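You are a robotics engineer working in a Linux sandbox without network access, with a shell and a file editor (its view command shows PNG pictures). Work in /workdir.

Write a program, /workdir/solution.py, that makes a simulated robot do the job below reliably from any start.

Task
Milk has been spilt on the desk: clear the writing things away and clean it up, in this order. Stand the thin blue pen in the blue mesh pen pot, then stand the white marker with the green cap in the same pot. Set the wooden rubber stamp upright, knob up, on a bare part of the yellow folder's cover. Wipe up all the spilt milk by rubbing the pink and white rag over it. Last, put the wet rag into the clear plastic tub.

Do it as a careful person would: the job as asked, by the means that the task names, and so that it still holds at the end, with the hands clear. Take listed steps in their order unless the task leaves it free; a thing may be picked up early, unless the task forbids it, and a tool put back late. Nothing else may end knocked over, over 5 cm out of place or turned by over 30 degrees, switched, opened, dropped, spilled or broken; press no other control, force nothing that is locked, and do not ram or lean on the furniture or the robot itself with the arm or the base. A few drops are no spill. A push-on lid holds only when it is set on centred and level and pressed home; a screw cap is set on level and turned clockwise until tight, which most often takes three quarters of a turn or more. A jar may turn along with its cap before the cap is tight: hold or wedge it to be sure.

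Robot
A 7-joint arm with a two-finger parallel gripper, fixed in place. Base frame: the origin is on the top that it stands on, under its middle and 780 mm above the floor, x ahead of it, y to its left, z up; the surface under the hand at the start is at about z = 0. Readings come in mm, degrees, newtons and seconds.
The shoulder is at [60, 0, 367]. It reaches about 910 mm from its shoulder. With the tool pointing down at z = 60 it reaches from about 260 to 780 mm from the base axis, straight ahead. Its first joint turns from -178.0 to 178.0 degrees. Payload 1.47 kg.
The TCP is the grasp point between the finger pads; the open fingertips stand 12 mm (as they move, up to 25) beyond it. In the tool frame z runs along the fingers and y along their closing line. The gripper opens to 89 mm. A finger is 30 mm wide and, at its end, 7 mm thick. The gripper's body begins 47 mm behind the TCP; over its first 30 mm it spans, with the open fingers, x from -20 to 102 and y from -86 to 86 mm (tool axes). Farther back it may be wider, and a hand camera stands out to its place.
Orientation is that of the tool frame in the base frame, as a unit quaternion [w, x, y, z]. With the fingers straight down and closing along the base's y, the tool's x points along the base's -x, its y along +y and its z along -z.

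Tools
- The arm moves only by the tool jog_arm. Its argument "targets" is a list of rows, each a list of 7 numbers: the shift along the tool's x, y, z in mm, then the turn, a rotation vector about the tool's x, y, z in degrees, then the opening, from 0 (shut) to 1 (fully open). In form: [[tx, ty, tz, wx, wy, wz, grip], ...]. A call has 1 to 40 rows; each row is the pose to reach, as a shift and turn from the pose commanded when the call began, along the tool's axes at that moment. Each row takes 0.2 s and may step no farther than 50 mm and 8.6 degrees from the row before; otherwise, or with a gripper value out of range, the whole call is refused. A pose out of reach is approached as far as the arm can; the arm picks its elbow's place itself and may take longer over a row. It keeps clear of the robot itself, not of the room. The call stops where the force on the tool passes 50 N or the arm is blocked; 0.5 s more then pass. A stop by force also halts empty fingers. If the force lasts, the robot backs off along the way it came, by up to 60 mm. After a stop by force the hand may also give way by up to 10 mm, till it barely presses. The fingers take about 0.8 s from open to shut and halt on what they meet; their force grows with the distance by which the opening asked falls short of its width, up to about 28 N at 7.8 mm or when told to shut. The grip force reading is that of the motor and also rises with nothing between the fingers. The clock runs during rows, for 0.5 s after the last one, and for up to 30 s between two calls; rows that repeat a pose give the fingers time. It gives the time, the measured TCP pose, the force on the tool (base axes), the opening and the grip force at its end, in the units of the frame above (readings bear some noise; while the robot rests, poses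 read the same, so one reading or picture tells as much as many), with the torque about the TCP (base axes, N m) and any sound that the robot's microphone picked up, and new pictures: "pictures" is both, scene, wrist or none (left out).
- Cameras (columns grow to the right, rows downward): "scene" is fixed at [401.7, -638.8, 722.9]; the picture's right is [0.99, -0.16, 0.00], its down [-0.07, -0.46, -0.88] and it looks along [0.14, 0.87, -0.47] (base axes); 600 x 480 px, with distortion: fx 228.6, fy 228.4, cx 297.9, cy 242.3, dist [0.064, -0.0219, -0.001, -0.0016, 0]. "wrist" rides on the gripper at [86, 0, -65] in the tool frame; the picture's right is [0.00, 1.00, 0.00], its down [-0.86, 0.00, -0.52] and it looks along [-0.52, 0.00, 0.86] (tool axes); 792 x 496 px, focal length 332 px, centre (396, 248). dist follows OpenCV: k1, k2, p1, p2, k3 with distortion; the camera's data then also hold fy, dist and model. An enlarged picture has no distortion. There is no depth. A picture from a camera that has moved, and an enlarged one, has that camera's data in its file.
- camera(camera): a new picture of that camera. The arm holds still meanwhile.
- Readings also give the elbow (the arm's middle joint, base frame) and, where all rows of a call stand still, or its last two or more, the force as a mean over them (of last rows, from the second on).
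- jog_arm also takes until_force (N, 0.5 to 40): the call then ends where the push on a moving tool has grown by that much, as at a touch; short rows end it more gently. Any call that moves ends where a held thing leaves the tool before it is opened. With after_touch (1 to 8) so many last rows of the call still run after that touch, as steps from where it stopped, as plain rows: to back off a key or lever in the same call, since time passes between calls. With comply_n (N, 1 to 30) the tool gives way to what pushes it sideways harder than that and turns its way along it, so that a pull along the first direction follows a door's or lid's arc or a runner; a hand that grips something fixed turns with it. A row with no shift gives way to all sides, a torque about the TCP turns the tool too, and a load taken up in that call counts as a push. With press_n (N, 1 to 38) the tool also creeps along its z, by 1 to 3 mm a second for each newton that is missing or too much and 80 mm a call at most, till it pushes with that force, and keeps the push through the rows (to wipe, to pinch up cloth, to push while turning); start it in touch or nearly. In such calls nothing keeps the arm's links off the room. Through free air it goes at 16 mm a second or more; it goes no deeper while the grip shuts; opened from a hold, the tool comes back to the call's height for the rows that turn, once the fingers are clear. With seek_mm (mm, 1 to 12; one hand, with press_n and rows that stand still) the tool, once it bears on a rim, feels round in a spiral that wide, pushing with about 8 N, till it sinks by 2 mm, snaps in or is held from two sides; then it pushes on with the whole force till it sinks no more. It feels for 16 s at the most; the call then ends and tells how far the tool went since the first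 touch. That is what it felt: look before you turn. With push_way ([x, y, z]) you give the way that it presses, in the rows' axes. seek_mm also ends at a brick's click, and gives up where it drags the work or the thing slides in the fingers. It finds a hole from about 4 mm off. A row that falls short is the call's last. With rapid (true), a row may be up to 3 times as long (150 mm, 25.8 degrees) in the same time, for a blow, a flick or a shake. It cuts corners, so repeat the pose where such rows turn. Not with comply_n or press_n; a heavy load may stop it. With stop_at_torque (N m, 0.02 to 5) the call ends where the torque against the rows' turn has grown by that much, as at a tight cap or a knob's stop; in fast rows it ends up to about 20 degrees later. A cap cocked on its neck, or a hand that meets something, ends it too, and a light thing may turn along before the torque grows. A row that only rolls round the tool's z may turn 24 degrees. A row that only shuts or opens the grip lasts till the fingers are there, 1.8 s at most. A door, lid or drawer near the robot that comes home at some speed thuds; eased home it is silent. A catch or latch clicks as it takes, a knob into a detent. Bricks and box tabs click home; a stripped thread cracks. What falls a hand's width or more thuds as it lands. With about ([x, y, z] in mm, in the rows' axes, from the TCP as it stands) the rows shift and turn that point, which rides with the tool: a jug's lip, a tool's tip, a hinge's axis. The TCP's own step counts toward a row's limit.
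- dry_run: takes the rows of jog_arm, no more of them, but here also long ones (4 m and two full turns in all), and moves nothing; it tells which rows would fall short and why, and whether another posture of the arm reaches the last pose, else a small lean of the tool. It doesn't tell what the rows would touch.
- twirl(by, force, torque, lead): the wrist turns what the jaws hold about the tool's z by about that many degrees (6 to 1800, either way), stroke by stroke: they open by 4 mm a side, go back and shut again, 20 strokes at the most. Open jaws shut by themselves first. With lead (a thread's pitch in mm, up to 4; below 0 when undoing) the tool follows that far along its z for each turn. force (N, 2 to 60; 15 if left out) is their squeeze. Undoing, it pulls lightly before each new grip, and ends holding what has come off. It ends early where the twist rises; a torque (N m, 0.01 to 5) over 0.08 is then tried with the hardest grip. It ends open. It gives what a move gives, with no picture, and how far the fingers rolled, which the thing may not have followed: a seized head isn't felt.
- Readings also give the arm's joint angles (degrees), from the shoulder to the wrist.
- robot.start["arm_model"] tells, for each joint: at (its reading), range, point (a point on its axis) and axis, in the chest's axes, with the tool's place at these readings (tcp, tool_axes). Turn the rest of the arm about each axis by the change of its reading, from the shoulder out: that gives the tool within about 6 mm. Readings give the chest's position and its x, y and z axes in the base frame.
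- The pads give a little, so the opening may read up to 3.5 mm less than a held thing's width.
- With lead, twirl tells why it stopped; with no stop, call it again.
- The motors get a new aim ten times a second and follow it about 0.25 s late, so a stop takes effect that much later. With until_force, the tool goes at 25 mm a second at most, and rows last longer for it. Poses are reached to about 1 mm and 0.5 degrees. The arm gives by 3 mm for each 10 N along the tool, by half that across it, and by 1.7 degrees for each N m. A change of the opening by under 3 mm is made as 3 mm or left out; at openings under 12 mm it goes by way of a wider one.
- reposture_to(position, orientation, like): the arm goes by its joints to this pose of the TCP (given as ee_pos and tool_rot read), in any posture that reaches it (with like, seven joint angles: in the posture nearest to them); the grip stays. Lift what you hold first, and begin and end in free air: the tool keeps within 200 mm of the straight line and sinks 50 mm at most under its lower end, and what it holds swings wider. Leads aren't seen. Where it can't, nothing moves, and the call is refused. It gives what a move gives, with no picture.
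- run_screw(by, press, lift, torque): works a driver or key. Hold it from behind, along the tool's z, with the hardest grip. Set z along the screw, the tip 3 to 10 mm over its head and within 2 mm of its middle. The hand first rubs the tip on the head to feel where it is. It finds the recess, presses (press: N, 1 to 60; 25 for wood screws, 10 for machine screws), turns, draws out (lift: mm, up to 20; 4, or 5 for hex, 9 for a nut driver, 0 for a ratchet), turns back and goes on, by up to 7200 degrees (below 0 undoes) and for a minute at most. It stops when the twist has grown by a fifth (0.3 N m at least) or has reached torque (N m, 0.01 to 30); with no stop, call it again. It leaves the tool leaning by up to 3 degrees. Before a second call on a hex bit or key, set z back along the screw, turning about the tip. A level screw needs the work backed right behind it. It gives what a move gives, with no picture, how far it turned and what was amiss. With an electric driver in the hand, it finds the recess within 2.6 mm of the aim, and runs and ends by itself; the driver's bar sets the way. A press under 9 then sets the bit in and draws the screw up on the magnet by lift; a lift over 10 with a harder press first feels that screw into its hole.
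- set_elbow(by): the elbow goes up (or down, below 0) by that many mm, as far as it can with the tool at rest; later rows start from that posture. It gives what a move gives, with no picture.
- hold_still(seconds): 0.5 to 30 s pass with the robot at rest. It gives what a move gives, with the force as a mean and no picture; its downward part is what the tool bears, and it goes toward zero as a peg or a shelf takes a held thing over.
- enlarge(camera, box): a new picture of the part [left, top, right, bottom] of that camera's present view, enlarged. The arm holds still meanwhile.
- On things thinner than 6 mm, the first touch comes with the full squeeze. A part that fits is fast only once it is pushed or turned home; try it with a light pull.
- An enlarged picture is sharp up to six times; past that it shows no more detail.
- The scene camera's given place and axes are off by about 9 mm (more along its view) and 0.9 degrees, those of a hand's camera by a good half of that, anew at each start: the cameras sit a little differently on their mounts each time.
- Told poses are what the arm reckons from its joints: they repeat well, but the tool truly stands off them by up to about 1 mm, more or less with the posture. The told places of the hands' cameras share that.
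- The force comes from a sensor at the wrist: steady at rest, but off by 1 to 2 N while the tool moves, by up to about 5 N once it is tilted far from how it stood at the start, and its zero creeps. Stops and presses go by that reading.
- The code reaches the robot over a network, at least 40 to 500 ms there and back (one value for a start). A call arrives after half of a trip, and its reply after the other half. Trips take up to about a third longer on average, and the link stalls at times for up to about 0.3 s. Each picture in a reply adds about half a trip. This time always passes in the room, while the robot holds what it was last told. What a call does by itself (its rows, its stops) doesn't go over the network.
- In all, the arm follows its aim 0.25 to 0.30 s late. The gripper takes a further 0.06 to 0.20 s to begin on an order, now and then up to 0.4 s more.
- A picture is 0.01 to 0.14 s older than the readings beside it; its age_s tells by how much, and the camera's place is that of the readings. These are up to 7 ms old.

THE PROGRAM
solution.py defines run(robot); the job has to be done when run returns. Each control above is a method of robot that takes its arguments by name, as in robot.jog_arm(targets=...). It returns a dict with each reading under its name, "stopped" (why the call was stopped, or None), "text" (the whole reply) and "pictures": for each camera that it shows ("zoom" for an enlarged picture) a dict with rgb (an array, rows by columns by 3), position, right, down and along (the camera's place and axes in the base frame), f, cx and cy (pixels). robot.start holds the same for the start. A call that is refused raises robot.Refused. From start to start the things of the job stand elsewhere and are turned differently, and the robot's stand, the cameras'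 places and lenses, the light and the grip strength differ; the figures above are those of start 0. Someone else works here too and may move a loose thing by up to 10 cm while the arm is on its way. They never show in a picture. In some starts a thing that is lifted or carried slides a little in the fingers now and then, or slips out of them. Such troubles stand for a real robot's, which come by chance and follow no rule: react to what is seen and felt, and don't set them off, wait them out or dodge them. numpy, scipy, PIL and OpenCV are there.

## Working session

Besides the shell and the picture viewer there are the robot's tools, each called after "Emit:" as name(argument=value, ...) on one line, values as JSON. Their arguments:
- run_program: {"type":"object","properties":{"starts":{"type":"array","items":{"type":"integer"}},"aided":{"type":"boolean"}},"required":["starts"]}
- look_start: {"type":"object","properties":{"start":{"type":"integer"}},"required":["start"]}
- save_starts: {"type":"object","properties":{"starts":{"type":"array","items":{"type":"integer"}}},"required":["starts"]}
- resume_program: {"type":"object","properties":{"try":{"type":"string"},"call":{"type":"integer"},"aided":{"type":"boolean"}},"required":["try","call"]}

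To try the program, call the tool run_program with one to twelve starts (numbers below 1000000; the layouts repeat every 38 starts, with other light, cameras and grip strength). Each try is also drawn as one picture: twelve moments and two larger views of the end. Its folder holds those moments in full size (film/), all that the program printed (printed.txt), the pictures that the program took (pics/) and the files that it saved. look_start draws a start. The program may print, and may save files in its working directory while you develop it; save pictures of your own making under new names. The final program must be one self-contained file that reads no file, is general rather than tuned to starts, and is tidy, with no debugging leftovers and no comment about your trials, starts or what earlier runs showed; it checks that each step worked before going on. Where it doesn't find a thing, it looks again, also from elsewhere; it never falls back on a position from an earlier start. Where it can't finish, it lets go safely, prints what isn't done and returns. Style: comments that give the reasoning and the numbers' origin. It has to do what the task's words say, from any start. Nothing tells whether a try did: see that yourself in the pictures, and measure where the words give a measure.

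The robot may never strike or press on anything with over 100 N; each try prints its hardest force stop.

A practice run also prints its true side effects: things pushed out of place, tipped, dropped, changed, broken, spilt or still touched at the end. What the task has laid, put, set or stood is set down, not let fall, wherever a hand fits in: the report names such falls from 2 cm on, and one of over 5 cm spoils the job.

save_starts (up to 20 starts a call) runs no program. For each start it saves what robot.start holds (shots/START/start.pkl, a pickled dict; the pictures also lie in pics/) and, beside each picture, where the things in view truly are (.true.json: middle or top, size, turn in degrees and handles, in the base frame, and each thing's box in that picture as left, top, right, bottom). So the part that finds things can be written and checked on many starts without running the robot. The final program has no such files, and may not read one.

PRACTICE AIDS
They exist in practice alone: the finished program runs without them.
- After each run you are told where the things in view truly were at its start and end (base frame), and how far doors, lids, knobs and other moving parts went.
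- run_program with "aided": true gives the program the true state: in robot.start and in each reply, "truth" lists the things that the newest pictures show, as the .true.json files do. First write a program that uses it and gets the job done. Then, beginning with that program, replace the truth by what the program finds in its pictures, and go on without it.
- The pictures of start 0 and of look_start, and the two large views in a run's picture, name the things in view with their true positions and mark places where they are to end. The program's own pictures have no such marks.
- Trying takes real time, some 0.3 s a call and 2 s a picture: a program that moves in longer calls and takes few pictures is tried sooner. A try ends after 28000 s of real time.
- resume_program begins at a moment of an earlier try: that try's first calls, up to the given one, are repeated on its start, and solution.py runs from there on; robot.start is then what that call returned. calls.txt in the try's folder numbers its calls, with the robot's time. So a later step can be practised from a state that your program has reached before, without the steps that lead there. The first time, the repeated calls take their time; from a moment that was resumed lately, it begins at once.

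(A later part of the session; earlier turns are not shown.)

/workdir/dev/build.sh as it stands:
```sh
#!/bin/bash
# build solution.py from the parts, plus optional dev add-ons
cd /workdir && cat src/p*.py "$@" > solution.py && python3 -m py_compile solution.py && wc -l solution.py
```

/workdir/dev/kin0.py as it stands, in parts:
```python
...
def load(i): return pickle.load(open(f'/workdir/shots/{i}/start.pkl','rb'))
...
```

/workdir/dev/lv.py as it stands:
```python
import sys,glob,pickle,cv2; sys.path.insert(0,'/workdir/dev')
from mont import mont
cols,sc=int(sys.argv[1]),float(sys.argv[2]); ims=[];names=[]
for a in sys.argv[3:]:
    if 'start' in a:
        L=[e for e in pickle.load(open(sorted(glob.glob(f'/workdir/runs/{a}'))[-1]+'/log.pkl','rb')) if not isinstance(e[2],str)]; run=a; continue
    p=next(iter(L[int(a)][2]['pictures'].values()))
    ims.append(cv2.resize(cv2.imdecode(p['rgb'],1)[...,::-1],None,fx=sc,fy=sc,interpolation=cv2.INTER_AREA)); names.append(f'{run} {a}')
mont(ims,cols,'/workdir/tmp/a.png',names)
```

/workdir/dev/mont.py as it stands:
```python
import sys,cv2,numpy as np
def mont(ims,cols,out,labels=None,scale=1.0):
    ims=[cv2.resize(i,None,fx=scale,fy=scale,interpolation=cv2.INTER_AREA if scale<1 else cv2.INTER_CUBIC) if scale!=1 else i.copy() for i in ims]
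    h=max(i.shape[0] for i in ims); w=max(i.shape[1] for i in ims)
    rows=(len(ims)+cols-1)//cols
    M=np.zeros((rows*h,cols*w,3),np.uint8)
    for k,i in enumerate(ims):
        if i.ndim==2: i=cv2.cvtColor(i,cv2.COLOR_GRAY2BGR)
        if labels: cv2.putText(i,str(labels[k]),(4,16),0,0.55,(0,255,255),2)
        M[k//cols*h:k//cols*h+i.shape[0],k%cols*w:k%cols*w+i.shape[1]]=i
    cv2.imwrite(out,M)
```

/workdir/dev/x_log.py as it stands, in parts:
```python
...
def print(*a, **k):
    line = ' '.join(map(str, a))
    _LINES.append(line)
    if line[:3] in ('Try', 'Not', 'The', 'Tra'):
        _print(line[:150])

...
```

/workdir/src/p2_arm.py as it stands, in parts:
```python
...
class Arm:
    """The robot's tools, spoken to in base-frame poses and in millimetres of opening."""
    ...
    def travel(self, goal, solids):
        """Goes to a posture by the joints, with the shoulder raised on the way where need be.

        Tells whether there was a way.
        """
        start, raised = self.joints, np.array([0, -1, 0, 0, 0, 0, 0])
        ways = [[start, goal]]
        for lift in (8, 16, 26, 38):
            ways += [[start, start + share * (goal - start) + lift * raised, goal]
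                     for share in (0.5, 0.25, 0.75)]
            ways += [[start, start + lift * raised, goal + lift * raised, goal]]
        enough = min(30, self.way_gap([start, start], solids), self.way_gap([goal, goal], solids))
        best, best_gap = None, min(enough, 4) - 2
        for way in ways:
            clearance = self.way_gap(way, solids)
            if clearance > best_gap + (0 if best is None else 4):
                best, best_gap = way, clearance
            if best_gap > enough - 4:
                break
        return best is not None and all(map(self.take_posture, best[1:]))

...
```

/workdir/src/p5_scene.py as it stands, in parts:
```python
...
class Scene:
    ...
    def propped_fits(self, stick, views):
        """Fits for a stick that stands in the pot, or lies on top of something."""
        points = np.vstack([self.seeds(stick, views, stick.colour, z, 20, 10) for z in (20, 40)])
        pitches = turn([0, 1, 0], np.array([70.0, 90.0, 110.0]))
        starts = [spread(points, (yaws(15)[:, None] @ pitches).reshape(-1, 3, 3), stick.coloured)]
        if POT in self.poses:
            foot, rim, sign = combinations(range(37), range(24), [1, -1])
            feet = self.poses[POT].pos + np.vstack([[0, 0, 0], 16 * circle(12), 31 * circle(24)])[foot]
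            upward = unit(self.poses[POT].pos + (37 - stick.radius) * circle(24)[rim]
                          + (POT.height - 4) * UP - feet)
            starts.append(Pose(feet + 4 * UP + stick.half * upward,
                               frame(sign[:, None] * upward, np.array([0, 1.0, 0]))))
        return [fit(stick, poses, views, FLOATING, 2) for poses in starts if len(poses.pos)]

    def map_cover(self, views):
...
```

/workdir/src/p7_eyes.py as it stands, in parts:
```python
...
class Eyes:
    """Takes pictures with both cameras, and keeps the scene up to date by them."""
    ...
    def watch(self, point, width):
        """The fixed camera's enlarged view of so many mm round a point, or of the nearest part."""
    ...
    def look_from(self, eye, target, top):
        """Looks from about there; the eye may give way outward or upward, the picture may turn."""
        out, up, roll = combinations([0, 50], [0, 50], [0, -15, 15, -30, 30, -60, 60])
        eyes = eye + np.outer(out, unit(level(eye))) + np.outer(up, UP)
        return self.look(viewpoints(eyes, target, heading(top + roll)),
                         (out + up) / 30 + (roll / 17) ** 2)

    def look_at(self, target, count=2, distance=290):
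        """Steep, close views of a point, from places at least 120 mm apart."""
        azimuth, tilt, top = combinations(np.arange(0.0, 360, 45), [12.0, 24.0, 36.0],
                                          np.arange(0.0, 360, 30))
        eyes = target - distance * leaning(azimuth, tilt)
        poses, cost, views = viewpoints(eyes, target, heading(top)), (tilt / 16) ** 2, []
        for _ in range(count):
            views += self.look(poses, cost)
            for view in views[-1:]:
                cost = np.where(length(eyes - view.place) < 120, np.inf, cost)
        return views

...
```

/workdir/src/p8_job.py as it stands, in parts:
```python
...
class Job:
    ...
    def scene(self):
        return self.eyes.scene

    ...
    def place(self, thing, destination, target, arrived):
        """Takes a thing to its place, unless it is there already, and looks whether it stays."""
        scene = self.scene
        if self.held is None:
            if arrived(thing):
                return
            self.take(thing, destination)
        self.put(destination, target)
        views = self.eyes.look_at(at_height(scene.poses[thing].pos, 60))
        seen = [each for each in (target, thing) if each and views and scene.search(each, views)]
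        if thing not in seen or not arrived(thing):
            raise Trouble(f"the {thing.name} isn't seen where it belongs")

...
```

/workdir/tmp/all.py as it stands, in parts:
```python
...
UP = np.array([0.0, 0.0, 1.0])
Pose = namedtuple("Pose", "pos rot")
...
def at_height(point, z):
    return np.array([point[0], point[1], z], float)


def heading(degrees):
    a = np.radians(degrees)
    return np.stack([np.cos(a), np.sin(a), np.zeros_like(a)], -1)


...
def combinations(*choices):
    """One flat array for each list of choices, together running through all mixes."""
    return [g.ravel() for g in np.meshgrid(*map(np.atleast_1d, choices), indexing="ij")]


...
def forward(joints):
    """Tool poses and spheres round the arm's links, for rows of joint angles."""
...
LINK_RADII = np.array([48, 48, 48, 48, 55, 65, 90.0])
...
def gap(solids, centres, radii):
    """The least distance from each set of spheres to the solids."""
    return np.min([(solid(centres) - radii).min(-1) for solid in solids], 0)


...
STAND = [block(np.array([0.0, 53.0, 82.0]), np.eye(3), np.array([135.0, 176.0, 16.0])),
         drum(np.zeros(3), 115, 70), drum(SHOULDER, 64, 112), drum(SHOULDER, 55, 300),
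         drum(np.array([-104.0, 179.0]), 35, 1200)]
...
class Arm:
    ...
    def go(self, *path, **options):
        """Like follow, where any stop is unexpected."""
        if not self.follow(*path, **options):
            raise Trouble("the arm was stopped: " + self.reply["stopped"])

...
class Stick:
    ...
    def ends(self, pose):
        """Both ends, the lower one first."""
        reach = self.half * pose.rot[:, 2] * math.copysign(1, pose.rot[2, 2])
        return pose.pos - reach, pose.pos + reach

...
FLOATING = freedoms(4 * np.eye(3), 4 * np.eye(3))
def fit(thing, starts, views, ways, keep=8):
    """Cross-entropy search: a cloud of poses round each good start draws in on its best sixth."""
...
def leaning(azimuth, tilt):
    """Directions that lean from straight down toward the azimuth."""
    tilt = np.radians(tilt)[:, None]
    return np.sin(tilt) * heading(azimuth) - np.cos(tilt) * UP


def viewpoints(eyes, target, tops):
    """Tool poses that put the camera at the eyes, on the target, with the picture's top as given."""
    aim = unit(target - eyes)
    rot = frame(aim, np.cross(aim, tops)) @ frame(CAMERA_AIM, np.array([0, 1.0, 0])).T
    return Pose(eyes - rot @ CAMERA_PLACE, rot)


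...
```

```bash
cd /workdir && cat runs/011_start43/log.txt | head -20; cat > tmp/t1.py <<'E'
import sys; sys.path.insert(0,'dev')
from lib import *
for i in range(38):
    s=pickle.load(open(f'shots/{i}/start.pkl','rb'))
    q=np.array(s['joint angles']); p,l=forward([q])
    print(i,np.round(q),np.round(s['ee_pos']),'elbow',np.round(l[0,-1]),'gap',np.round(gap(STAND,l,LINK_RADII)))
E
python3 tmp/t1.py
```

```text
    1 camera 
== survey 
    2 t4 repostu   [ 279.6 -333.8  522. ] F[ 0.6 -0.1  0. ] w88.7  
    3 camera 
Trying again: the yellow folder is nowhere to be seen
== recover 
    4 t5 jog_arm 1  [ 279.6 -333.7  522.1] F[ 0.5 -0.2  0. ] w88.7  
== survey 
    5 t6 repostu   [ 279.6 -333.7  522.1] F[ 0.4  0.1 -0.2] w88.7  
    6 camera 
Trying again: the yellow folder is nowhere to be seen
== recover 
    7 t8 jog_arm 1  [ 279.6 -333.7  522.1] F[0.4 0.  0. ] w88.7  
== survey 
    8 t9 repostu   [ 279.6 -333.7  522.1] F[ 0.4 -0.1 -0.4] w88.7  
    9 camera 
Trying again: the yellow folder is nowhere to be seen
== recover 
   10 t10 jog_arm 1  [ 279.6 -333.7  522.1] F[ 0.4  0.  -0.4] w88.7  
== survey 
0 [  90.  -35.  -72.  113.  -34.   81. -152.] [505.   3. 380.] elbow [ 109. -156.  616.] gap [244.]
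1 [  84.   62. -112.  127.   55.   88.  132.] [462. -25. 313.] elbow [133. 242. 524.] gap [120.]
2 [  62.  -33.  -32.  138.  -18.   72. -140.] [368. 134. 352.] elbow [  28. -120.  637.] gap [202.]
3 [-95. -14.   4. 131.   1.  63.  88.] [  52. -394.  332.] elbow [ 65.  22. 664.] gap [106.]
4 [-80. -11.   5. 129.   1.  62. 105.] [ 170. -393.  326.] elbow [ 63.   7. 665.] gap [115.]
5 [  94.  -34.  -67.  119.  -32.   78. -141.] [478.  89. 368.] elbow [ 120. -143.  621.] gap [246.]
6 [  58.  -22.  -22.  124.   -8.   76. -141.] [382. 198. 403.] elbow [ 44. -64. 657.] gap [159.]
7 [-79.  -8.   4. 117.   1.  71. 104.] [ 172. -423.  379.] elbow [ 66. -11. 664.] gap [130.]
8 [  88.  -34.  -71.  109.  -32.   85. -155.] [506. -14. 405.] elbow [ 105. -153.  618.] gap [245.]
9 [  87.  -37.  -68.  126.  -36.   73. -144.] [469.  48. 326.] elbow [ 101. -163.  613.] gap [242.]
10 [-70.  -8.   4. 125.   1.  63. 114.] [ 235. -389.  331.] elbow [ 67.  -8. 664.] gap [128.]
11 [-44. -12.   7. 124.   2.  68. 142.] [ 393. -245.  363.] elbow [ 57.  12. 664.] gap [107.]
12 [-50. -15.  24. 117.   6.  77. 152.] [ 438. -162.  413.] elbow [ 58.  35. 663.] gap [92.]
13 [  83.  -48.  -52.  130.  -36.   86. -134.] [406.  70. 377.] elbow [  78. -199.  587.] gap [232.]
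14 [  40.  -11.    6.  115.    1.   76. -134.] [349. 306. 412.] elbow [ 52.  -0. 665.] gap [112.]
15 [-50. -15.  22. 122.   6.  72. 149.] [ 428. -177.  383.] elbow [ 58.  33. 663.] gap [93.]
16 [  94.  -35.  -65.  128.  -34.   72. -135.] [446. 123. 329.] elbow [ 119. -148.  619.] gap [245.]
17 [-48. -17.  19. 123.   6.  73. 148.] [ 414. -177.  391.] elbow [ 46.  40. 662.] gap [79.]
18 [-94. -48.  62. 119.  41.  89. 137.] [460. -50. 387.] elbow [119. 199. 580.] gap [98.]
19 [  86.  -39.  -62.  116.  -34.   86. -146.] [471.  28. 405.] elbow [  95. -169.  610.] gap [241.]
20 [-28. -24.   5. 131.   2.  72. 156.] [ 392. -133.  379.] elbow [  1.  36. 657.] gap [52.]
21 [-48. -12.   6. 127.   2.  65. 138.] [ 368. -269.  344.] elbow [ 57.  12. 664.] gap [107.]
22 [  42.  -12.    3.  118.    1.   74. -135.] [355. 297. 399.] elbow [ 52.  -3. 665.] gap [115.]
23 [  65.  -38.  -37.  129.  -22.   84. -143.] [382.  88. 411.] elbow [  27. -147.  624.] gap [226.]
24 [  67.  -34.  -39.  141.  -22.   69. -138.] [370. 127. 327.] elbow [  39. -135.  632.] gap [220.]
25 [  53.  -29.    6.  131.    3.   78. -122.] [225. 290. 406.] elbow [ -1. -72. 649.] gap [117.]
26 [  68.  -61.  -47.  134.  -40.   95. -144.] [370. -35. 384.] elbow [   7. -235.  542.] gap [215.]
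27 [  37.    4.    7.  112.   -0.   64. -136.] [411. 341. 332.] elbow [112.  48. 656.] gap [128.]
28 [  52.   -7.    6.  116.    1.   71. -122.] [295. 376. 378.] elbow [ 67.  18. 664.] gap [110.]
29 [  38.    2.    7.  105.   -0.   73. -134.] [402. 351. 384.] elbow [106.  45. 658.] gap [124.]
30 [  23.    3.   12.  114.   -1.   62. -144.] [455. 280. 320.] elbow [118.  37. 657.] gap [138.]
31 [-71.  -0.  -1. 120.   0.  60. 108.] [ 203. -441.  311.] elbow [ 76. -49. 660.] gap [165.]
32 [  60.  -19.  -28.  124.   -9.   72. -143.] [405. 191. 383.] elbow [ 57. -55. 660.] gap [159.]
33 [  33.   -7.    5.  116.    1.   72. -142.] [405. 274. 383.] elbow [ 70.  12. 664.] gap [116.]
34 [  66.  -39.  -35.  130.  -22.   84. -140.] [369. 100. 410.] elbow [  27. -152.  621.] gap [231.]
35 [-98. -53.  67. 125.  48.  85. 130.] [458. -70. 336.] elbow [140. 213. 559.] gap [121.]
36 [-94. -50.  64. 122.  44.  87. 136.] [461. -45. 365.] elbow [120. 207. 572.] gap [101.]
37 [  92.  -43.  -61.  118.  -37.   87. -139.] [459.  63. 394.] elbow [ 111. -180.  599.] gap [236.]
```

```bash
cd /workdir && python3 - <<'E'
import re
def sub(f,a,b):
    s=open(f).read(); assert s.count(a)==1,(f,a,s.count(a)); open(f,'w').write(s.replace(a,b))
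sub('src/p2_arm.py','''        """Goes to a posture by the joints, with the shoulder raised on the way where need be.

        Tells whether there was a way.
        """
        start, raised = self.joints, np.array([0, -1, 0, 0, 0, 0, 0])
        ways = [[start, goal]]
        for lift in (8, 16, 26, 38):
            ways += [[start, start + share * (goal - start) + lift * raised, goal]
                     for share in (0.5, 0.25, 0.75)]
            ways += [[start, start + lift * raised, goal + lift * raised, goal]]
''','''        """Goes to a posture by the joints; tells whether there was a way.

        Where need be, the shoulder lifts the hand over things, or the upper arm leans forward,
        away from the pole, while the elbow lifts the hand.
        """
        start, ways = self.joints, [[self.joints, goal]]
        for size, (shoulder, elbow) in itertools.product((8, 16, 26, 38), ((-1, 0), (1, -1.3))):
            detour = size * np.array([0, shoulder, 0, elbow, 0, 0, 0])
            ways += [[start, start + share * (goal - start) + detour, goal]
                     for share in (0.5, 0.25, 0.75)]
            ways += [[start, start + detour, goal + detour, goal]]
''')
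sub('src/p7_eyes.py','''    def look_at(self, target, count=2, distance=290):
        """Steep, close views of a point, from places at least 120 mm apart."""
        azimuth, tilt, top = combinations(np.arange(0.0, 360, 45), [12.0, 24.0, 36.0],
                                          np.arange(0.0, 360, 30))
        eyes = target - distance * leaning(azimuth, tilt)
        poses, cost, views = viewpoints(eyes, target, heading(top)), (tilt / 16) ** 2, []
''','''    def look_at(self, target, slant=0.0, count=2, distance=290):
        """Close views of a point, about so far off the vertical, from places 120 mm or more apart."""
        azimuth, tilt, top = combinations(np.arange(0.0, 360, 30), [12.0, 24.0, 36.0, 48.0],
                                          np.arange(0.0, 360, 30))
        eyes = target - distance * leaning(azimuth, tilt)
        poses, views = viewpoints(eyes, target, heading(top)), []
        cost = ((tilt - slant) / 16) ** 2
''')
sub('src/p8_job.py','''        views = self.eyes.look_at(at_height(scene.poses[thing].pos, 60))
''','''        middle = at_height(scene.poses[thing].pos, 70)
        views = self.eyes.look_at(middle, 45 if target else 20) + [self.eyes.watch(middle, 460)]
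''')
sub('src/p5_scene.py','''        return [fit(stick, poses, views, FLOATING, 2) for poses in starts if len(poses.pos)]
''','''        fits = [fit(stick, poses, views, FLOATING, 2) for poses in starts if len(poses.pos)]
        return [each for each in fits if stick.ends(each.pose)[0][2] > -6]
''')
E
cat > tmp/t2.py <<'E'
import sys; sys.path.insert(0,'dev')
from lib import *
class R:
    Refused=Exception
for i in range(38):
    s=pickle.load(open(f'shots/{i}/start.pkl','rb'))
    if i==37: s['joint angles']=[-108,-49,66,124,44,84,122]
    R.start=s; a=Arm(R); went=[]
    a.take_posture=lambda q:(went.append(np.round(q)),True)[1]
    e=Eyes.__new__(Eyes); e.arm=a; e.scene=None; e.snap=lambda:1
    t0=time.time(); v=e.look_from(480*heading(0.)+620*UP,540*heading(0.),0.)
    if len(went)!=1: print(i,v,went,f'{time.time()-t0:.1f}')
E
python3 tmp/t2.py
```

```text
1 [] [] 0.0
18 [1] [array([-94., -22.,  62.,  85.,  41.,  89., 137.]), array([  0., -15.,   0.,  97.,   0.,  62.,   0.]), array([  0., -41.,   0., 130.,   0.,  62.,   0.])] 0.0
35 [1] [array([-49., -21.,  33.,  94.,  24.,  73.,  65.]), array([  0., -41.,   0., 130.,   0.,  62.,   0.])] 0.0
36 [1] [array([-94., -24.,  64.,  88.,  44.,  87., 136.]), array([  0., -15.,   0.,  97.,   0.,  62.,   0.]), array([  0., -41.,   0., 130.,   0.,  62.,   0.])] 0.0
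37 [1] [array([-108.,  -33.,   66.,  103.,   44.,   84.,  122.]), array([  0., -25.,   0., 110.,   0.,  62.,   0.]), array([  0., -41.,   0., 130.,   0.,  62.,   0.])] 0.0
```

```bash
cd /workdir && cat > dev/ed.py <<'E'
def sub(f,a,b):
    f='/workdir/src/'+[n for n in __import__('os').listdir('/workdir/src') if n.startswith(f)][0] if not '/' in f else f
    s=open(f).read(); assert s.count(a)==1,(f,a[:60],s.count(a)); open(f,'w').write(s.replace(a,b))
E
python3 - <<'E'
import sys; sys.path.insert(0,'/workdir/dev')
from ed import sub
sub('p7','''        plane = Pose(25 * UP, np.eye(3))      # the cover's mean height
''','''        here, plane = self.arm.pose, Pose(25 * UP, np.eye(3))      # the cover's mean height
        self.arm.go(Pose(at_height(here.pos, max(here.pos[2], 450)), here.rot))
''')
E
sed -i 's/e.scene=None;/e.scene=None; e.solids=lambda:STAND+[lambda p:p[...,2]-310+450-s["ee_pos"][2]];/' tmp/t2.py; python3 tmp/t2.py; dev/build.sh dev/x_log.py
```

```text
1 [1] [array([ 63.,  20., -84., 128.,  41.,  82.,  99.]), array([  0., -41.,   0., 130.,   0.,  62.,   0.])] 0.0
3 [1] [array([-48., -20.,   2., 120.,   0.,  62.,  44.]), array([  0., -41.,   0., 130.,   0.,  62.,   0.])] 0.0
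4 [1] [array([-40., -18.,   2., 119.,   1.,  62.,  52.]), array([  0., -41.,   0., 130.,   0.,  62.,   0.])] 0.0
18 [1] [array([-94., -22.,  62.,  85.,  41.,  89., 137.]), array([  0., -15.,   0.,  97.,   0.,  62.,   0.]), array([  0., -41.,   0., 130.,   0.,  62.,   0.])] 0.0
35 [1] [array([-98., -27.,  67.,  91.,  48.,  85., 130.]), array([  0., -15.,   0.,  97.,   0.,  62.,   0.]), array([  0., -41.,   0., 130.,   0.,  62.,   0.])] 0.0
36 [1] [array([-94., -24.,  64.,  88.,  44.,  87., 136.]), array([  0., -15.,   0.,  97.,   0.,  62.,   0.]), array([  0., -41.,   0., 130.,   0.,  62.,   0.])] 0.0
37 [1] [array([-27., -17.,  16.,  95.,  11.,  67.,  30.]), array([  0., -41.,   0., 130.,   0.,  62.,   0.])] 0.0
2059 solution.py
```

Emit:
run_program(starts=[0,39,41,43], aided=true)

```text
start 0: the program ran to its end; ended at 192 s after 118 calls; force stops 0; side effects: none; picture: runs/012_start0/film.png
truly, at the start (base frame, mm): pen middle [765.0, -99.0, 5.0], turned -153.0 degrees; pen pot middle [550.0, -91.0, 49.0], turned -139.0 degrees; marker pen middle [677.0, 70.0, 9.0], turned 126.0 degrees; rubber stamp middle [406.0, -73.0, 39.0], turned -75.0 degrees; yellow folder middle [603.0, 370.0, 25.0], turned 6.0 degrees; pink rag middle [867.0, 219.0, 8.0], its own corners [[801.0, 137.0, 1.0], [923.0, 185.0, 1.0], [942.0, 296.0, 5.0], [790.0, 297.0, 1.0]], 46% lying open; clear tub middle [505.0, 77.0, 30.0], turned -17.0 degrees
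truly, at the end (base frame, mm): pen middle [529.0, -107.0, 73.0], turned -137.0 degrees; pen pot middle [550.0, -91.0, 49.0], turned -139.0 degrees; marker pen middle [677.0, 70.0, 9.0], turned 126.0 degrees; rubber stamp middle [406.0, -73.0, 39.0], turned -75.0 degrees; yellow folder middle [603.0, 370.0, 25.0], turned 6.0 degrees; pink rag middle [867.0, 219.0, 8.0], its own corners [[801.0, 137.0, 1.0], [923.0, 185.0, 1.0], [942.0, 296.0, 5.0], [790.0, 297.0, 1.0]], 46% lying open; clear tub middle [505.0, 77.0, 30.0], turned -17.0 degrees; video lead middle [496.0, 307.0, 4.0]; lower blue folder cover middle [612.0, 324.0, 16.0], turned to -0.0 degrees (shut 0.0, open 178.0); lower blue folder middle [613.0, 323.0, 14.0], turned 4.0 degrees; bottom paper sheet middle [537.0, 338.0, 25.0], its own corners [[446.0, 226.0, 14.0], [642.0, 239.0, 15.0], [628.0, 450.0, 36.0], [432.0, 436.0, 35.0]], 100% lying open; top paper sheet middle [535.0, 339.0, 26.0], its own corners [[449.0, 224.0, 14.0], [644.0, 244.0, 16.0], [622.0, 454.0, 37.0], [427.0, 433.0, 35.0]], 100% lying open; middle paper sheet middle [535.0, 340.0, 26.0], its own corners [[452.0, 222.0, 14.0], [646.0, 248.0, 17.0], [617.0, 458.0, 37.0], [423.0, 431.0, 35.0]], 100% lying open; upper blue folder cover middle [605.0, 339.0, 21.0], turned to -0.0 degrees (shut 0.0, open 178.0); upper blue folder middle [606.0, 338.0, 19.0], turned 4.0 degrees; crumpled plastic bag middle [312.0, 246.0, 4.0], its own corners [[209.0, 159.0, 7.0], [398.0, 169.0, 0.0], [416.0, 330.0, 1.0], [216.0, 328.0, 0.0]], 80% lying open
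truly, parts that move: computer power button slides from 0 (shut) to 2 (open) mm: -0 at the start, -0 to -0 on the way, -0 at the end; lower blue folder cover turns from 0 (shut) to 178 (open) degrees: -0 at the start, -0 to -0 on the way, -0 at the end; upper blue folder cover turns from 0 (shut) to 178 (open) degrees: -0 at the start, -0 to -0 on the way, -0 at the end; yellow folder cover turns from 0 (shut) to 178 (open) degrees: -0 at the start, -0 to -0 on the way, -0 at the end
Trying again: the pen isn't seen where it belongs
Trying again: the pen is nowhere to be seen
Trying again: the pen is nowhere to be seen
Not done: stand the pen in the pot; stand the marker in the pot; set the stamp on the folder; wipe up the milk; put the rag into the tub

start 39: the program ran to its end; ended at 172 s after 102 calls; force stops 0; side effects: none; picture: runs/012_start39/film.png
truly, at the start (base frame, mm): pen middle [776.0, -81.0, 5.0], turned -13.0 degrees; pen pot middle [451.0, -81.0, 49.0], turned -82.0 degrees; marker pen middle [575.0, 7.0, 9.0], turned -108.0 degrees; rubber stamp middle [248.0, -3.0, 39.0], turned -13.0 degrees; yellow folder middle [553.0, 370.0, 25.0], turned 6.0 degrees; pink rag middle [817.0, 219.0, 8.0], its own corners [[751.0, 137.0, 1.0], [873.0, 185.0, 1.0], [892.0, 296.0, 5.0], [740.0, 297.0, 1.0]], 46% lying open; clear tub middle [391.0, 68.0, 30.0], turned 84.0 degrees; computer case middle [275.0, 544.0, 145.0], turned -5.0 degrees; top paper sheet middle [485.0, 339.0, 26.0], its own corners [[399.0, 224.0, 14.0], [594.0, 244.0, 16.0], [572.0, 454.0, 37.0], [377.0, 433.0, 35.0]], 100% lying open; middle paper sheet middle [485.0, 340.0, 26.0], its own corners [[402.0, 222.0, 14.0], [596.0, 248.0, 17.0], [567.0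, 458.0, 37.0], [373.0, 431.0, 35.0]], 100% lying open; bottom paper sheet middle [487.0, 338.0, 25.0], its own corners [[396.0, 226.0, 14.0], [592.0, 239.0, 15.0], [578.0, 450.0, 36.0], [382.0, 436.0, 35.0]], 100% lying open; far lead connector middle [351.0, 349.0, 9.0], turned -92.0 degrees; video lead middle [446.0, 307.0, 4.0]; near video lead plug middle [319.0, 337.0, 8.0], turned -98.0 degrees; yellow folder cover middle [553.0, 371.0, 27.0], turned to -0.0 degrees (shut 0.0, open 178.0); far lead plug middle [325.0, 429.0, 20.0], turned 150.0 degrees
truly, at the end (base frame, mm): pen middle [446.0, -82.0, 63.0], turned 43.0 degrees; pen pot middle [451.0, -81.0, 49.0], turned -82.0 degrees; marker pen middle [575.0, 7.0, 9.0], turned -108.0 degrees; rubber stamp middle [248.0, -3.0, 39.0], turned -13.0 degrees; yellow folder middle [553.0, 370.0, 25.0], turned 6.0 degrees; pink rag middle [817.0, 219.0, 8.0], its own corners [[751.0, 137.0, 1.0], [873.0, 185.0, 1.0], [892.0, 296.0, 5.0], [740.0, 297.0, 1.0]], 46% lying open; clear tub middle [391.0, 68.0, 30.0], turned 84.0 degrees; video lead middle [446.0, 307.0, 4.0]; crumpled plastic bag middle [262.0, 246.0, 4.0], its own corners [[159.0, 159.0, 7.0], [348.0, 169.0, 0.0], [366.0, 330.0, 1.0], [166.0, 328.0, 0.0]], 80% lying open; near lead plug middle [267.0, 259.0, 20.0], turned 125.0 degrees; near power lead middle [246.0, 236.0, 6.0]; bottom paper sheet middle [487.0, 338.0, 25.0], its own corners [[396.0, 226.0, 14.0], [592.0, 239.0, 15.0], [578.0, 450.0, 36.0], [382.0, 436.0, 35.0]], 100% lying open; top paper sheet middle [485.0, 339.0, 26.0], its own corners [[399.0, 224.0, 14.0], [594.0, 244.0, 16.0], [572.0, 454.0, 37.0], [377.0, 433.0, 35.0]], 100% lying open; lower blue folder cover middle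 [562.0, 324.0, 16.0], turned to -0.0 degrees (shut 0.0, open 178.0); lower blue folder middle [563.0, 323.0, 14.0], turned 4.0 degrees; upper blue folder cover middle [555.0, 339.0, 21.0], turned to -0.0 degrees (shut 0.0, open 178.0)
truly, parts that move: yellow folder cover turns from 0 (shut) to 178 (open) degrees: -0 at the start, -0 to -0 on the way, -0 at the end; right monitor screen turns from 0 (shut) to 16 (open) degrees: -0 at the start, -0 to -0 on the way, -0 at the end; computer power button slides from 0 (shut) to 2 (open) mm: -0 at the start, -0 to -0 on the way, -0 at the end; lower blue folder cover turns from 0 (shut) to 178 (open) degrees: -0 at the start, -0 to -0 on the way, -0 at the end; upper blue folder cover turns from 0 (shut) to 178 (open) degrees: -0 at the start, -0 to -0 on the way, -0 at the end
Trying again: the arm was stopped: stopped in row 21: the held thing left the tool; the commanded pose is now the measured one
Trying again: the pen is nowhere to be seen
Trying again: the pen is nowhere to be seen
Not done: stand the pen in the pot; stand the marker in the pot; set the stamp on the folder; wipe up the milk; put the rag into the tub

start 41: the program ran to its end; ended at 207 s after 119 calls; force stops 0; side effects: none; picture: runs/012_start41/film.png
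truly, at the start (base frame, mm): pen middle [455.0, -582.0, 5.0], turned 124.0 degrees; pen pot middle [405.0, -429.0, 49.0], turned -155.0 degrees; marker pen middle [477.0, -357.0, 9.0], turned -22.0 degrees; rubber stamp middle [81.0, -177.0, 39.0], turned -45.0 degrees; yellow folder middle [653.0, -129.0, 25.0], turned -39.0 degrees; pink rag middle [732.0, -422.0, 8.0], its own corners [[628.0, -434.0, 1.0], [748.0, -486.0, 1.0], [840.0, -421.0, 5.0], [733.0, -313.0, 1.0]], 46% lying open; clear tub middle [205.0, -266.0, 30.0], turned -69.0 degrees; top paper sheet middle [583.0, -104.0, 26.0], its own corners [[440.0, -124.0, 14.0], [593.0, -247.0, 16.0], [725.0, -83.0, 37.0], [573.0, 40.0, 35.0]], 100% lying open; middle paper sheet middle [583.0, -102.0, 26.0], its own corners [[441.0, -127.0, 14.0], [597.0, -245.0, 17.0], [725.0, -77.0, 37.0], [569.0, 41.0, 35.0]], 100% lying open; bottom paper sheet middle [583.0, -105.0, 25.0], its own corners [[440.0, -120.0, 14.0], [588.0, -249.0, 15.0], [726.0, -90.0, 36.0], [579.0, 39.0, 35.0]], 100% lying open; video lead middle [533.0, -98.0, 4.0]; near lead plug middle [372.0, -6.0, 20.0], turned 80.0 degrees; near video lead plug middle [464.0, 13.0, 8.0], turned -143.0 degrees; far lead connector middle [495.0, -2.0, 9.0], turned -137.0 degrees; crumpled plastic bag middle [359.0, -11.0, 4.0], its own corners [[225.0, 0.0, 7.0], [365.0, -126.0, 0.0], [492.0, -26.0, 1.0], [350.0, 114.0, 0.0]], 80% lying open; near power lead middle [341.0, -7.0, 6.0]
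truly, at the end (base frame, mm): pen middle [392.0, -446.0, 71.0], turned -122.0 degrees; pen pot middle [405.0, -429.0, 49.0], turned -155.0 degrees; marker pen middle [477.0, -357.0, 9.0], turned -22.0 degrees; rubber stamp middle [81.0, -177.0, 39.0], turned -45.0 degrees; yellow folder middle [653.0, -129.0, 25.0], turned -39.0 degrees; pink rag middle [732.0, -422.0, 8.0], its own corners [[628.0, -434.0, 1.0], [748.0, -486.0, 1.0], [840.0, -421.0, 5.0], [733.0, -313.0, 1.0]], 46% lying open; clear tub middle [205.0, -266.0, 30.0], turned -69.0 degrees; lower blue folder cover middle [627.0, -168.0, 16.0], turned to -0.0 degrees (shut 0.0, open 178.0); lower blue folder middle [627.0, -169.0, 14.0], turned -41.0 degrees; video lead middle [533.0, -98.0, 4.0]; upper blue folder cover middle [633.0, -153.0, 21.0], turned to -0.0 degrees (shut 0.0, open 178.0); upper blue folder middle [632.0, -153.0, 19.0], turned -41.0 degrees; bottom paper sheet middle [583.0, -105.0, 25.0], its own corners [[440.0, -120.0, 14.0], [588.0, -249.0, 15.0], [726.0, -90.0, 36.0], [579.0, 39.0, 35.0]], 100% lying open; top paper sheet middle [583.0, -104.0, 26.0], its own corners [[440.0, -124.0, 14.0], [593.0, -247.0, 16.0], [725.0, -83.0, 37.0], [573.0, 40.0, 35.0]], 100% lying open; middle paper sheet middle [583.0, -102.0, 26.0], its own corners [[441.0, -127.0, 14.0], [597.0, -245.0, 17.0], [725.0, -77.0, 37.0], [569.0, 41.0, 35.0]], 100% lying open; yellow folder cover middle [653.0, -128.0, 27.0], turned to -0.0 degrees (shut 0.0, open 178.0)
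truly, parts that move: computer power button slides from 0 (shut) to 2 (open) mm: -0 at the start, -0 to -0 on the way, -0 at the end; lower blue folder cover turns from 0 (shut) to 178 (open) degrees: -0 at the start, -0 to -0 on the way, -0 at the end; upper blue folder cover turns from 0 (shut) to 178 (open) degrees: -0 at the start, -0 to -0 on the way, -0 at the end; yellow folder cover turns from 0 (shut) to 178 (open) degrees: -0 at the start, -0 to -0 on the way, -0 at the end
Trying again: the pen isn't seen where it belongs
Trying again: the pen is nowhere to be seen
Trying again: the pen is nowhere to be seen
Not done: stand the pen in the pot; stand the marker in the pot; set the stamp on the folder; wipe up the milk; put the rag into the tub

start 43: the program ran to its end; ended at 231 s after 142 calls; force stops 0; side effects: none; picture: runs/012_start43/film.png
truly, at the start (base frame, mm): pen middle [599.0, 2.0, 5.0], turned -173.0 degrees; pen pot middle [443.0, -87.0, 49.0], turned 39.0 degrees; marker pen middle [633.0, 115.0, 9.0], turned 179.0 degrees; rubber stamp middle [172.0, -59.0, 39.0], turned 11.0 degrees; yellow folder middle [553.0, 370.0, 25.0], turned 6.0 degrees; pink rag middle [817.0, 219.0, 8.0], its own corners [[751.0, 137.0, 1.0], [873.0, 185.0, 1.0], [892.0, 296.0, 5.0], [740.0, 297.0, 1.0]], 46% lying open; clear tub middle [403.0, 74.0, 30.0], turned 99.0 degrees
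truly, at the end (base frame, mm): pen middle [425.0, -68.0, 74.0], turned -55.0 degrees; pen pot middle [443.0, -87.0, 49.0], turned 39.0 degrees; marker pen middle [633.0, 115.0, 9.0], turned 179.0 degrees; rubber stamp middle [172.0, -59.0, 39.0], turned 11.0 degrees; yellow folder middle [553.0, 370.0, 25.0], turned 6.0 degrees; pink rag middle [817.0, 219.0, 8.0], its own corners [[751.0, 137.0, 1.0], [873.0, 185.0, 1.0], [892.0, 296.0, 5.0], [740.0, 297.0, 1.0]], 46% lying open; clear tub middle [403.0, 74.0, 30.0], turned 99.0 degrees; video lead middle [446.0, 307.0, 4.0]; crumpled plastic bag middle [262.0, 246.0, 4.0], its own corners [[159.0, 159.0, 7.0], [348.0, 169.0, 0.0], [366.0, 330.0, 1.0], [166.0, 328.0, 0.0]], 80% lying open; near power lead middle [246.0, 236.0, 6.0]; near lead plug middle [267.0, 259.0, 20.0], turned 125.0 degrees; bottom paper sheet middle [487.0, 338.0, 25.0], its own corners [[396.0, 226.0, 14.0], [592.0, 239.0, 15.0], [578.0, 450.0, 36.0], [382.0, 436.0, 35.0]], 100% lying open; top paper sheet middle [485.0, 339.0, 26.0], its own corners [[399.0, 224.0, 14.0], [594.0, 244.0, 16.0], [572.0, 454.0, 37.0], [377.0, 433.0, 35.0]], 100% lying open; middle paper sheet middle [485.0, 340.0, 26.0], its own corners [[402.0, 222.0, 14.0], [596.0, 248.0, 17.0], [567.0, 458.0, 37.0], [373.0, 431.0, 35.0]], 100% lying open; lower blue folder cover middle [562.0, 324.0, 16.0], turned to -0.0 degrees (shut 0.0, open 178.0); lower blue folder middle [563.0, 323.0, 14.0], turned 4.0 degrees
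truly, parts that move: computer power button slides from 0 (shut) to 2 (open) mm: -0 at the start, -0 to -0 on the way, -0 at the end; lower blue folder cover turns from 0 (shut) to 178 (open) degrees: -0 at the start, -0 to -0 on the way, -0 at the end; upper blue folder cover turns from 0 (shut) to 178 (open) degrees: -0 at the start, -0 to -0 on the way, -0 at the end; yellow folder cover turns from 0 (shut) to 178 (open) degrees: -0 at the start, -0 to -0 on the way, -0 at the end; left key slides from 0 (shut) to 3 (open) mm: -0 at the start, -0 to -0 on the way, -0 at the end; down key slides from 0 (shut) to 3 (open) mm: -0 at the start, -0 to -0 on the way, -0 at the end; right key slides from 0 (shut) to 3 (open) mm: -0 at the start, -0 to -0 on the way, -0 at the end; number pad zero key slides from 0 (shut) to 3 (open) mm: -0 at the start, -0 to -0 on the way, -0 at the end
Trying again: the arm was stopped: stopped in row 4: the held thing left the tool; the commanded pose is now the measured one
Trying again: the pen isn't seen where it belongs
Trying again: the pen is nowhere to be seen
Not done: stand the pen in the pot; stand the marker in the pot; set the stamp on the folder; wipe up the milk; put the rag into the tub
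```

```bash
cd /workdir && for s in 0 41; do echo "--- $s"; awk '/== put/{f=1} /== recover/{if(f)exit} f' runs/012_start$s/log.txt | cut -c1-170 | tail -16; done; echo "--- 39"; awk '/== take/{f=1} /== recover/{if(f)exit} f' runs/012_start39/log.txt | cut -c1-190 | grep -v review;  echo "--- 43"; awk '/== take/{f=1} f' runs/012_start43/log.txt | cut -c1-190 | grep -v -e review -e camera -e enlarge | head -60
```

```text
--- 0
      review tub old 0.57 sight 1.15 [(0.33, 0.25), (0.5, 0.9)]  
      fit marker 2v 0.37 at [699.2  38.8   9. ] z[-0.62, 0.78, 0.0] err [ 22.2 -31.2   0. ] 0.3s
      review marker old 0.27 sight 0.52 [(0.0, 0.0), (0.33, 0.52)]  
      review stamp old 0.75 sight 2.00 []  
      TRUTH pen [537.0, -101.0, 75.0] -> [529.0, -107.0, 73.0]
   46 t81 jog_arm 1  [551.9 -85.4 119. ] F[0.3 0.  0.4] w29.3  
   47 t82 jog_arm 5  [551.5 -85.6 189. ] F[0.2 0.  0.3] w29.3  
   48 t84 jog_arm 1  [551.7 -85.6 189. ] F[0.4 0.1 0.3] w88.8  
   49 t86 repostu   [594.3  64.  171.1] F[ 0.4 -0.1  0.3] w88.8  
   50 camera 
   51 t89 repostu   [ 574.1 -221.   231.9] F[0.1 0.1 0. ] w88.8  
   52 camera 
   53 enlarge 
      fit pot 3v 0.60 at [550.6 -89.6  49. ] z[0.0, 0.0, 1.0] err [0.6 1.4 0. ] 0.1s
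      fit pen 3v 0.31 at [617.2  35.4   4.8] z[0.47, -0.89, 0.0] err [ 88.2 142.4 -68.2] 0.5s
Trying again: the pen isn't seen where it belongs
--- 41
      fit marker 2v 0.32 at [ 441.3 -339.8    9. ] z[0.93, -0.38, 0.0] err [-35.7  17.2   0. ] 0.4s
      review marker old 0.27 sight 0.57 [(0.0, 0.0), (0.33, 0.57)]  
      fit stamp 2v 0.00 at [  78.6 -177.7   39. ] z[0.0, 0.0, 1.0] err [-2.4 -0.7 -0. ] 0.1s
      review stamp old 0.00 sight 0.00 []  
      TRUTH pen [394.0, -437.0, 74.0] -> [392.0, -446.0, 71.0]
   48 t92 jog_arm 1  [ 403.7 -427.2  117.9] F[ 0.5  0.8 -0.4] w29.2  
   49 t93 jog_arm 5  [ 403.3 -426.9  188. ] F[ 0.   1.  -0.5] w29.2  
   50 t95 jog_arm 1  [ 403.4 -427.   187.8] F[ 0.2  1.  -0.5] w88.7  
   51 t96 repostu   [ 450.3 -342.6  242.1] F[ 0.   0.6 -0.4] w88.7  
   52 camera 
   53 t99 repostu   [ 366.3 -317.4  231.9] F[0.6 0.1 0.1] w88.7  
   54 camera 
   55 enlarge 
      fit pot 3v 0.67 at [ 404.4 -429.1   49. ] z[0.0, 0.0, 1.0] err [-0.6 -0.1 -0. ] 0.1s
      fit pen 3v 0.34 at [ 389.8 -448.9   74.2] z[-0.15, -0.15, 0.98] err [-2.2 -2.9  3.2] 0.5s
Trying again: the pen isn't seen where it belongs
--- 39
== take pen 
== choose_grip pen 
      cost 0.9 opening 31.6 tilt 20 joints [-32.  55.  31.  91. -57.  28.  45.]
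   20 t44 jog_arm 1  [361.7  87.3 333.4] F[ 0.1 -0.2 -0.1] w31.9  
   21 t46 repostu   [729.  -68.1  83.6] F[ 0.  -0.4 -0.2] w31.9  
   22 camera 
   23 enlarge 
      fit pot 2v 0.58 at [451.4 -81.4  49. ] z[0.0, 0.0, 1.0] err [ 0.4 -0.4  0. ] 0.1s
      fit tub 2v 0.08 at [454.9   4.9  30. ] z[0.0, 0.0, 1.0] err [ 63.9 -63.1  -0. ] 0.1s
      fit stamp 2v 0.00 at [247.   -4.7  39. ] z[0.0, 0.0, 1.0] err [-1.  -1.7  0. ] 0.1s
   24 t48 jog_arm 1  [728.7 -68.5  84. ] F[-0.2 -0.3 -0.3] w31.9  
   25 t49 hold_st  {'seconds': 0.5} [728.7 -68.5  84. ] F[ 0.  -0.4 -0.3] w31.9  
   26 t52 jog_arm 11 {'until_force': 5} [728.7 -68.3  32.4] F[-0.3 -0.5 -0.3] w31.9  
   27 t54 jog_arm 7 {'until_force': 3.5} [728.6 -69.1  28.7] F[ 0.  -0.5  0. ] w31.9 stopped in row 6: the force on the tool changed by as much as was asked; the commanded pos 
   28 t54 hold_st  {'seconds': 0.5} [728.6 -69.1  28.7] F[-0.1 -0.6 -0.2] w31.9  
   29 camera 
   30 enlarge 
      fit pot 2v 0.57 at [451.5 -81.4  49. ] z[0.0, 0.0, 1.0] err [ 0.5 -0.4  0. ] 0.0s
      fit tub 2v 0.06 at [508.   15.2  30. ] z[0.0, 0.0, 1.0] err [117.  -52.8   0. ] 0.1s
      fit stamp 2v 0.00 at [247.   -4.7  39. ] z[0.0, 0.0, 1.0] err [-1.  -1.7  0. ] 0.1s
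   31 t57 jog_arm 1  [728.7 -69.1  28.9] F[ 0.1 -0.5  0.4] w12.3  
      TRUTH pen [776.0, -80.0, 5.0] -> [775.0, -80.0, 59.0]
   32 t58 jog_arm 4  [727.6 -68.8  83.1] F[-0.1 -0.2 -0.5] w12.3  
   33 camera 
   34 enlarge 
      fit pot 2v 0.52 at [452.2 -80.1  49. ] z[0.0, 0.0, 1.0] err [1.2 0.9 0. ] 0.1s
      fit tub 2v 0.04 at [492.8  -6.7  30. ] z[0.0, 0.0, 1.0] err [101.8 -74.7  -0. ] 0.1s
      fit stamp 2v 0.00 at [247.   -4.7  39. ] z[0.0, 0.0, 1.0] err [-1.  -1.7  0. ] 0.1s
      grip pen [38.5  0.  39.5] z[0.94, 0.0, 0.34] [(0.74, 0.9), (0.58, 0.76)] truth [39.  -0.2 38.5]
== put  pot
   35 dry_run 
      TRUTH pen [776.0, -80.0, 60.0] -> [445.0, -82.0, 65.0]
   36 t66 jog_arm 21  [450.3 -76.9 240.7] F[ 0.8 -0.5 -0.7] w0.0 stopped in row 21: the held thing left the tool; the commanded pose is now the measured on 
Trying again: the arm was stopped: stopped in row 21: the held thing left the tool; the commanded pose is now the measured one
--- 43
== take pen 
== choose_grip pen 
      cost 0.5 opening 31.6 tilt 20 joints [ 1. 58.  0. 67. -2. 75. -5.]
   22 t45 jog_arm 1  [362.   87.1 333. ] F[ 0.4 -0.4  0. ] w31.1  
   23 t48 repostu   [648.1   5.8  82.7] F[ 0.  -0.2  0.1] w31.1  
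      fit tub 2v 0.46 at [404.6  70.6  30. ] z[0.0, 0.0, 1.0] err [ 1.6 -3.4 -0. ] 0.1s
   26 t49 jog_arm 1  [649.    5.8  84.6] F[ 0.  -0.3  0.1] w31.1  
   27 t50 hold_st  {'seconds': 0.5} [648.9   5.9  84.5] F[ 0.1 -0.1 -0.1] w31.1  
      TRUTH pen [599.0, 2.0, 5.0] -> [680.0, 12.0, 5.0]
   28 t53 jog_arm 11 {'until_force': 5} [648.9   5.4  32.8] F[0.2 0.2 0.3] w31.1  
   29 t55 jog_arm 8 {'until_force': 3.5} [648.2   5.7  28.4] F[-0.3 -0.1  0.9] w31.1 stopped in row 8: the force on the tool changed by as much as was asked; the commanded pos 
   30 t56 hold_st  {'seconds': 0.5} [648.3   5.8  28.4] F[0.  0.  0.2] w31.1  
      fit tub 2v 0.40 at [410.7  71.7  30. ] z[0.0, 0.0, 1.0] err [ 7.7 -2.3 -0. ] 0.1s
      fit pen 2v 0.72 at [679.9   9.3   4.8] z[-0.99, -0.13, 0.0] err [-0.1 -2.7 -0.2] 0.3s
      fit stamp 2v 0.34 at [162.6 -50.9  15.5] z[0.98, -0.22, 0.0] err [ -9.4   8.1 -23.5] 0.2s
   33 t59 jog_arm 4  [648.6   6.2  83.6] F[ 0.7  0.4 -0.4] w31.1  
== choose_grip pen 
      cost 1.5 opening 31.6 tilt 10 joints [ 2. 71. -0. 43. -1. 75. -6.]
   34 t65 jog_arm 1  [648.4   5.8  83.6] F[ 0.5 -0.1  0.1] w31.1  
   35 t66 repostu   [729.7  16.5  81.8] F[ 0.5 -0.2 -0.3] w31.1  
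      fit pot 2v 0.16 at [416.6 -88.5  49. ] z[0.0, 0.0, 1.0] err [-26.4  -1.5   0. ] 0.0s
      fit tub 2v 0.09 at [343.1 -76.1  30. ] z[0.0, 0.0, 1.0] err [ -59.9 -150.1    0. ] 0.1s
      fit stamp 2v 0.34 at [344.  -39.6  15.5] z[-0.93, -0.37, 0.0] err [172.   19.4 -23.5] 0.2s
   38 t68 jog_arm 1  [730.2  15.1  82. ] F[ 0.6 -0.1  0. ] w31.1  
   39 t69 hold_st  {'seconds': 0.5} [730.2  15.2  82. ] F[ 0.5 -0.3  0. ] w31.1  
   40 t72 jog_arm 11 {'until_force': 5} [730.5  16.5  32. ] F[0.2 0.  0. ] w31.1  
   41 t74 jog_arm 8 {'until_force': 3.5} [730.1  16.6  27.2] F[-0.1  0.1  1. ] w31.1 stopped in row 6: the force on the tool changed by as much as was asked; the commanded pos 
   42 t75 hold_st  {'seconds': 0.5} [730.1  16.5  27.2] F[ 0.  -0.1  1. ] w31.1  
      fit pot 2v 0.00 at [441.1 -89.3  49. ] z[0.0, 0.0, 1.0] err [-1.9 -2.3 -0. ] 0.0s
      fit tub 2v 0.07 at [533.3  37.1  30. ] z[0.0, 0.0, 1.0] err [130.3 -36.9   0. ] 0.1s
      fit stamp 2v 0.00 at [170.9 -61.   39. ] z[0.0, 0.0, 1.0] err [-1.1 -2.  -0. ] 0.1s
   45 t77 jog_arm 1  [730.2  16.5  27.4] F[ 0.3 -0.6  1.1] w12.1  
      TRUTH pen [680.0, 9.0, 5.0] -> [679.0, 9.0, 60.0]
   46 t79 jog_arm 4  [729.5  16.3  81.9] F[ 0.1 -0.3 -0.1] w12.1  
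      fit pot 2v 0.04 at [538.3 -16.8  49. ] z[0.0, 0.0, 1.0] err [95.3 70.2  0. ] 0.0s
      fit tub 2v 0.12 at [525.9  35.8  30. ] z[0.0, 0.0, 1.0] err [122.9 -38.2   0. ] 0.1s
      fit stamp 2v 0.10 at [344.5 -15.8  15.5] z[-0.8, -0.59, 0.0] err [172.5  43.2 -23.5] 0.2s
      grip pen [-46.2   0.   31. ] z[-0.99, -0.0, 0.17] [(0.06, 0.5), (0.23, 0.77)] truth [-46.5   0.6  30.3]
== put  pot
   49 dry_run 
      TRUTH pen [679.0, 9.0, 60.0] -> [693.0, 14.0, 6.0]
   50 t83 jog_arm 25  [730.5  16.4 191.9] F[ 0.1 -0.3  0.4] w0.0 stopped in row 4: the held thing left the tool; the commanded pose is now the measured one 
Trying again: the arm was stopped: stopped in row 4: the held thing left the tool; the commanded pose is now the measured one
== recover 
   51 t84 jog_arm 1  [730.1  16.3 191.8] F[ 0.1 -0.1 -0.4] w24.8  
   52 t86 jog_arm 2  [730.6  16.1 219.8] F[0.2 0.  0. ] w24.8  
   53 t87 jog_arm 1  [730.4  16.1 219.8] F[ 0.4  0.  -0.1] w88.4  
== survey 
   54 t90 repostu   [501.2 169.3 462.4] F[ 0.1 -0.2  0.2] w88.4  
   56 t92 repostu   [641.7 134.4 329.2] F[ 0.3 -0.2  0.1] w88.4  
   58 t96 repostu   [ 605.2 -137.   295.8] F[-0.1 -0.3  0.1] w88.4  
   60 t100 repostu   [472.1  96.  311.7] F[ 0.3 -0.1 -0.2] w88.4  
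   62 t102 repostu   [406.9 -74.  332.6] F[ 0.  -0.4 -0.2] w88.4  
   64 t104 repostu   [361.3  87.8 333.4] F[-0.1  0.2 -0.3] w88.4  
      fit pot 6v 0.69 at [442.9 -87.1  49. ] z[0.0, 0.0, 1.0] err [-0.1 -0.1 -0. ] 0.2s
      fit tub 6v 0.64 at [402.6  73.8  30. ] z[0.0, 0.0, 1.0] err [-0.4 -0.2 -0. ] 0.3s
      fit pen 6v 0.80 at [693.2  11.6   4.8] z[-0.99, -0.13, 0.0] err [ 0.2 -2.4 -1.2] 0.9s
      fit marker 6v 0.86 at [633.2 112.3   9. ] z[1.0, -0.03, 0.0] err [ 0.2 -2.7  0. ] 1.1s
      fit stamp 6v 0.72 at [172.7 -58.7  39. ] z[0.0, 0.0, 1.0] err [0.7 0.3 0. ] 2.0s
      milk [752.1  48.3   0. ] 12006 rag [813.  217.6   0. ] 18625
```

```bash
cd /workdir && python3 dev/lv.py 3 0.65 012_start0 50 52 53 012_start41 52 54 55
```

```text
(no output)
```

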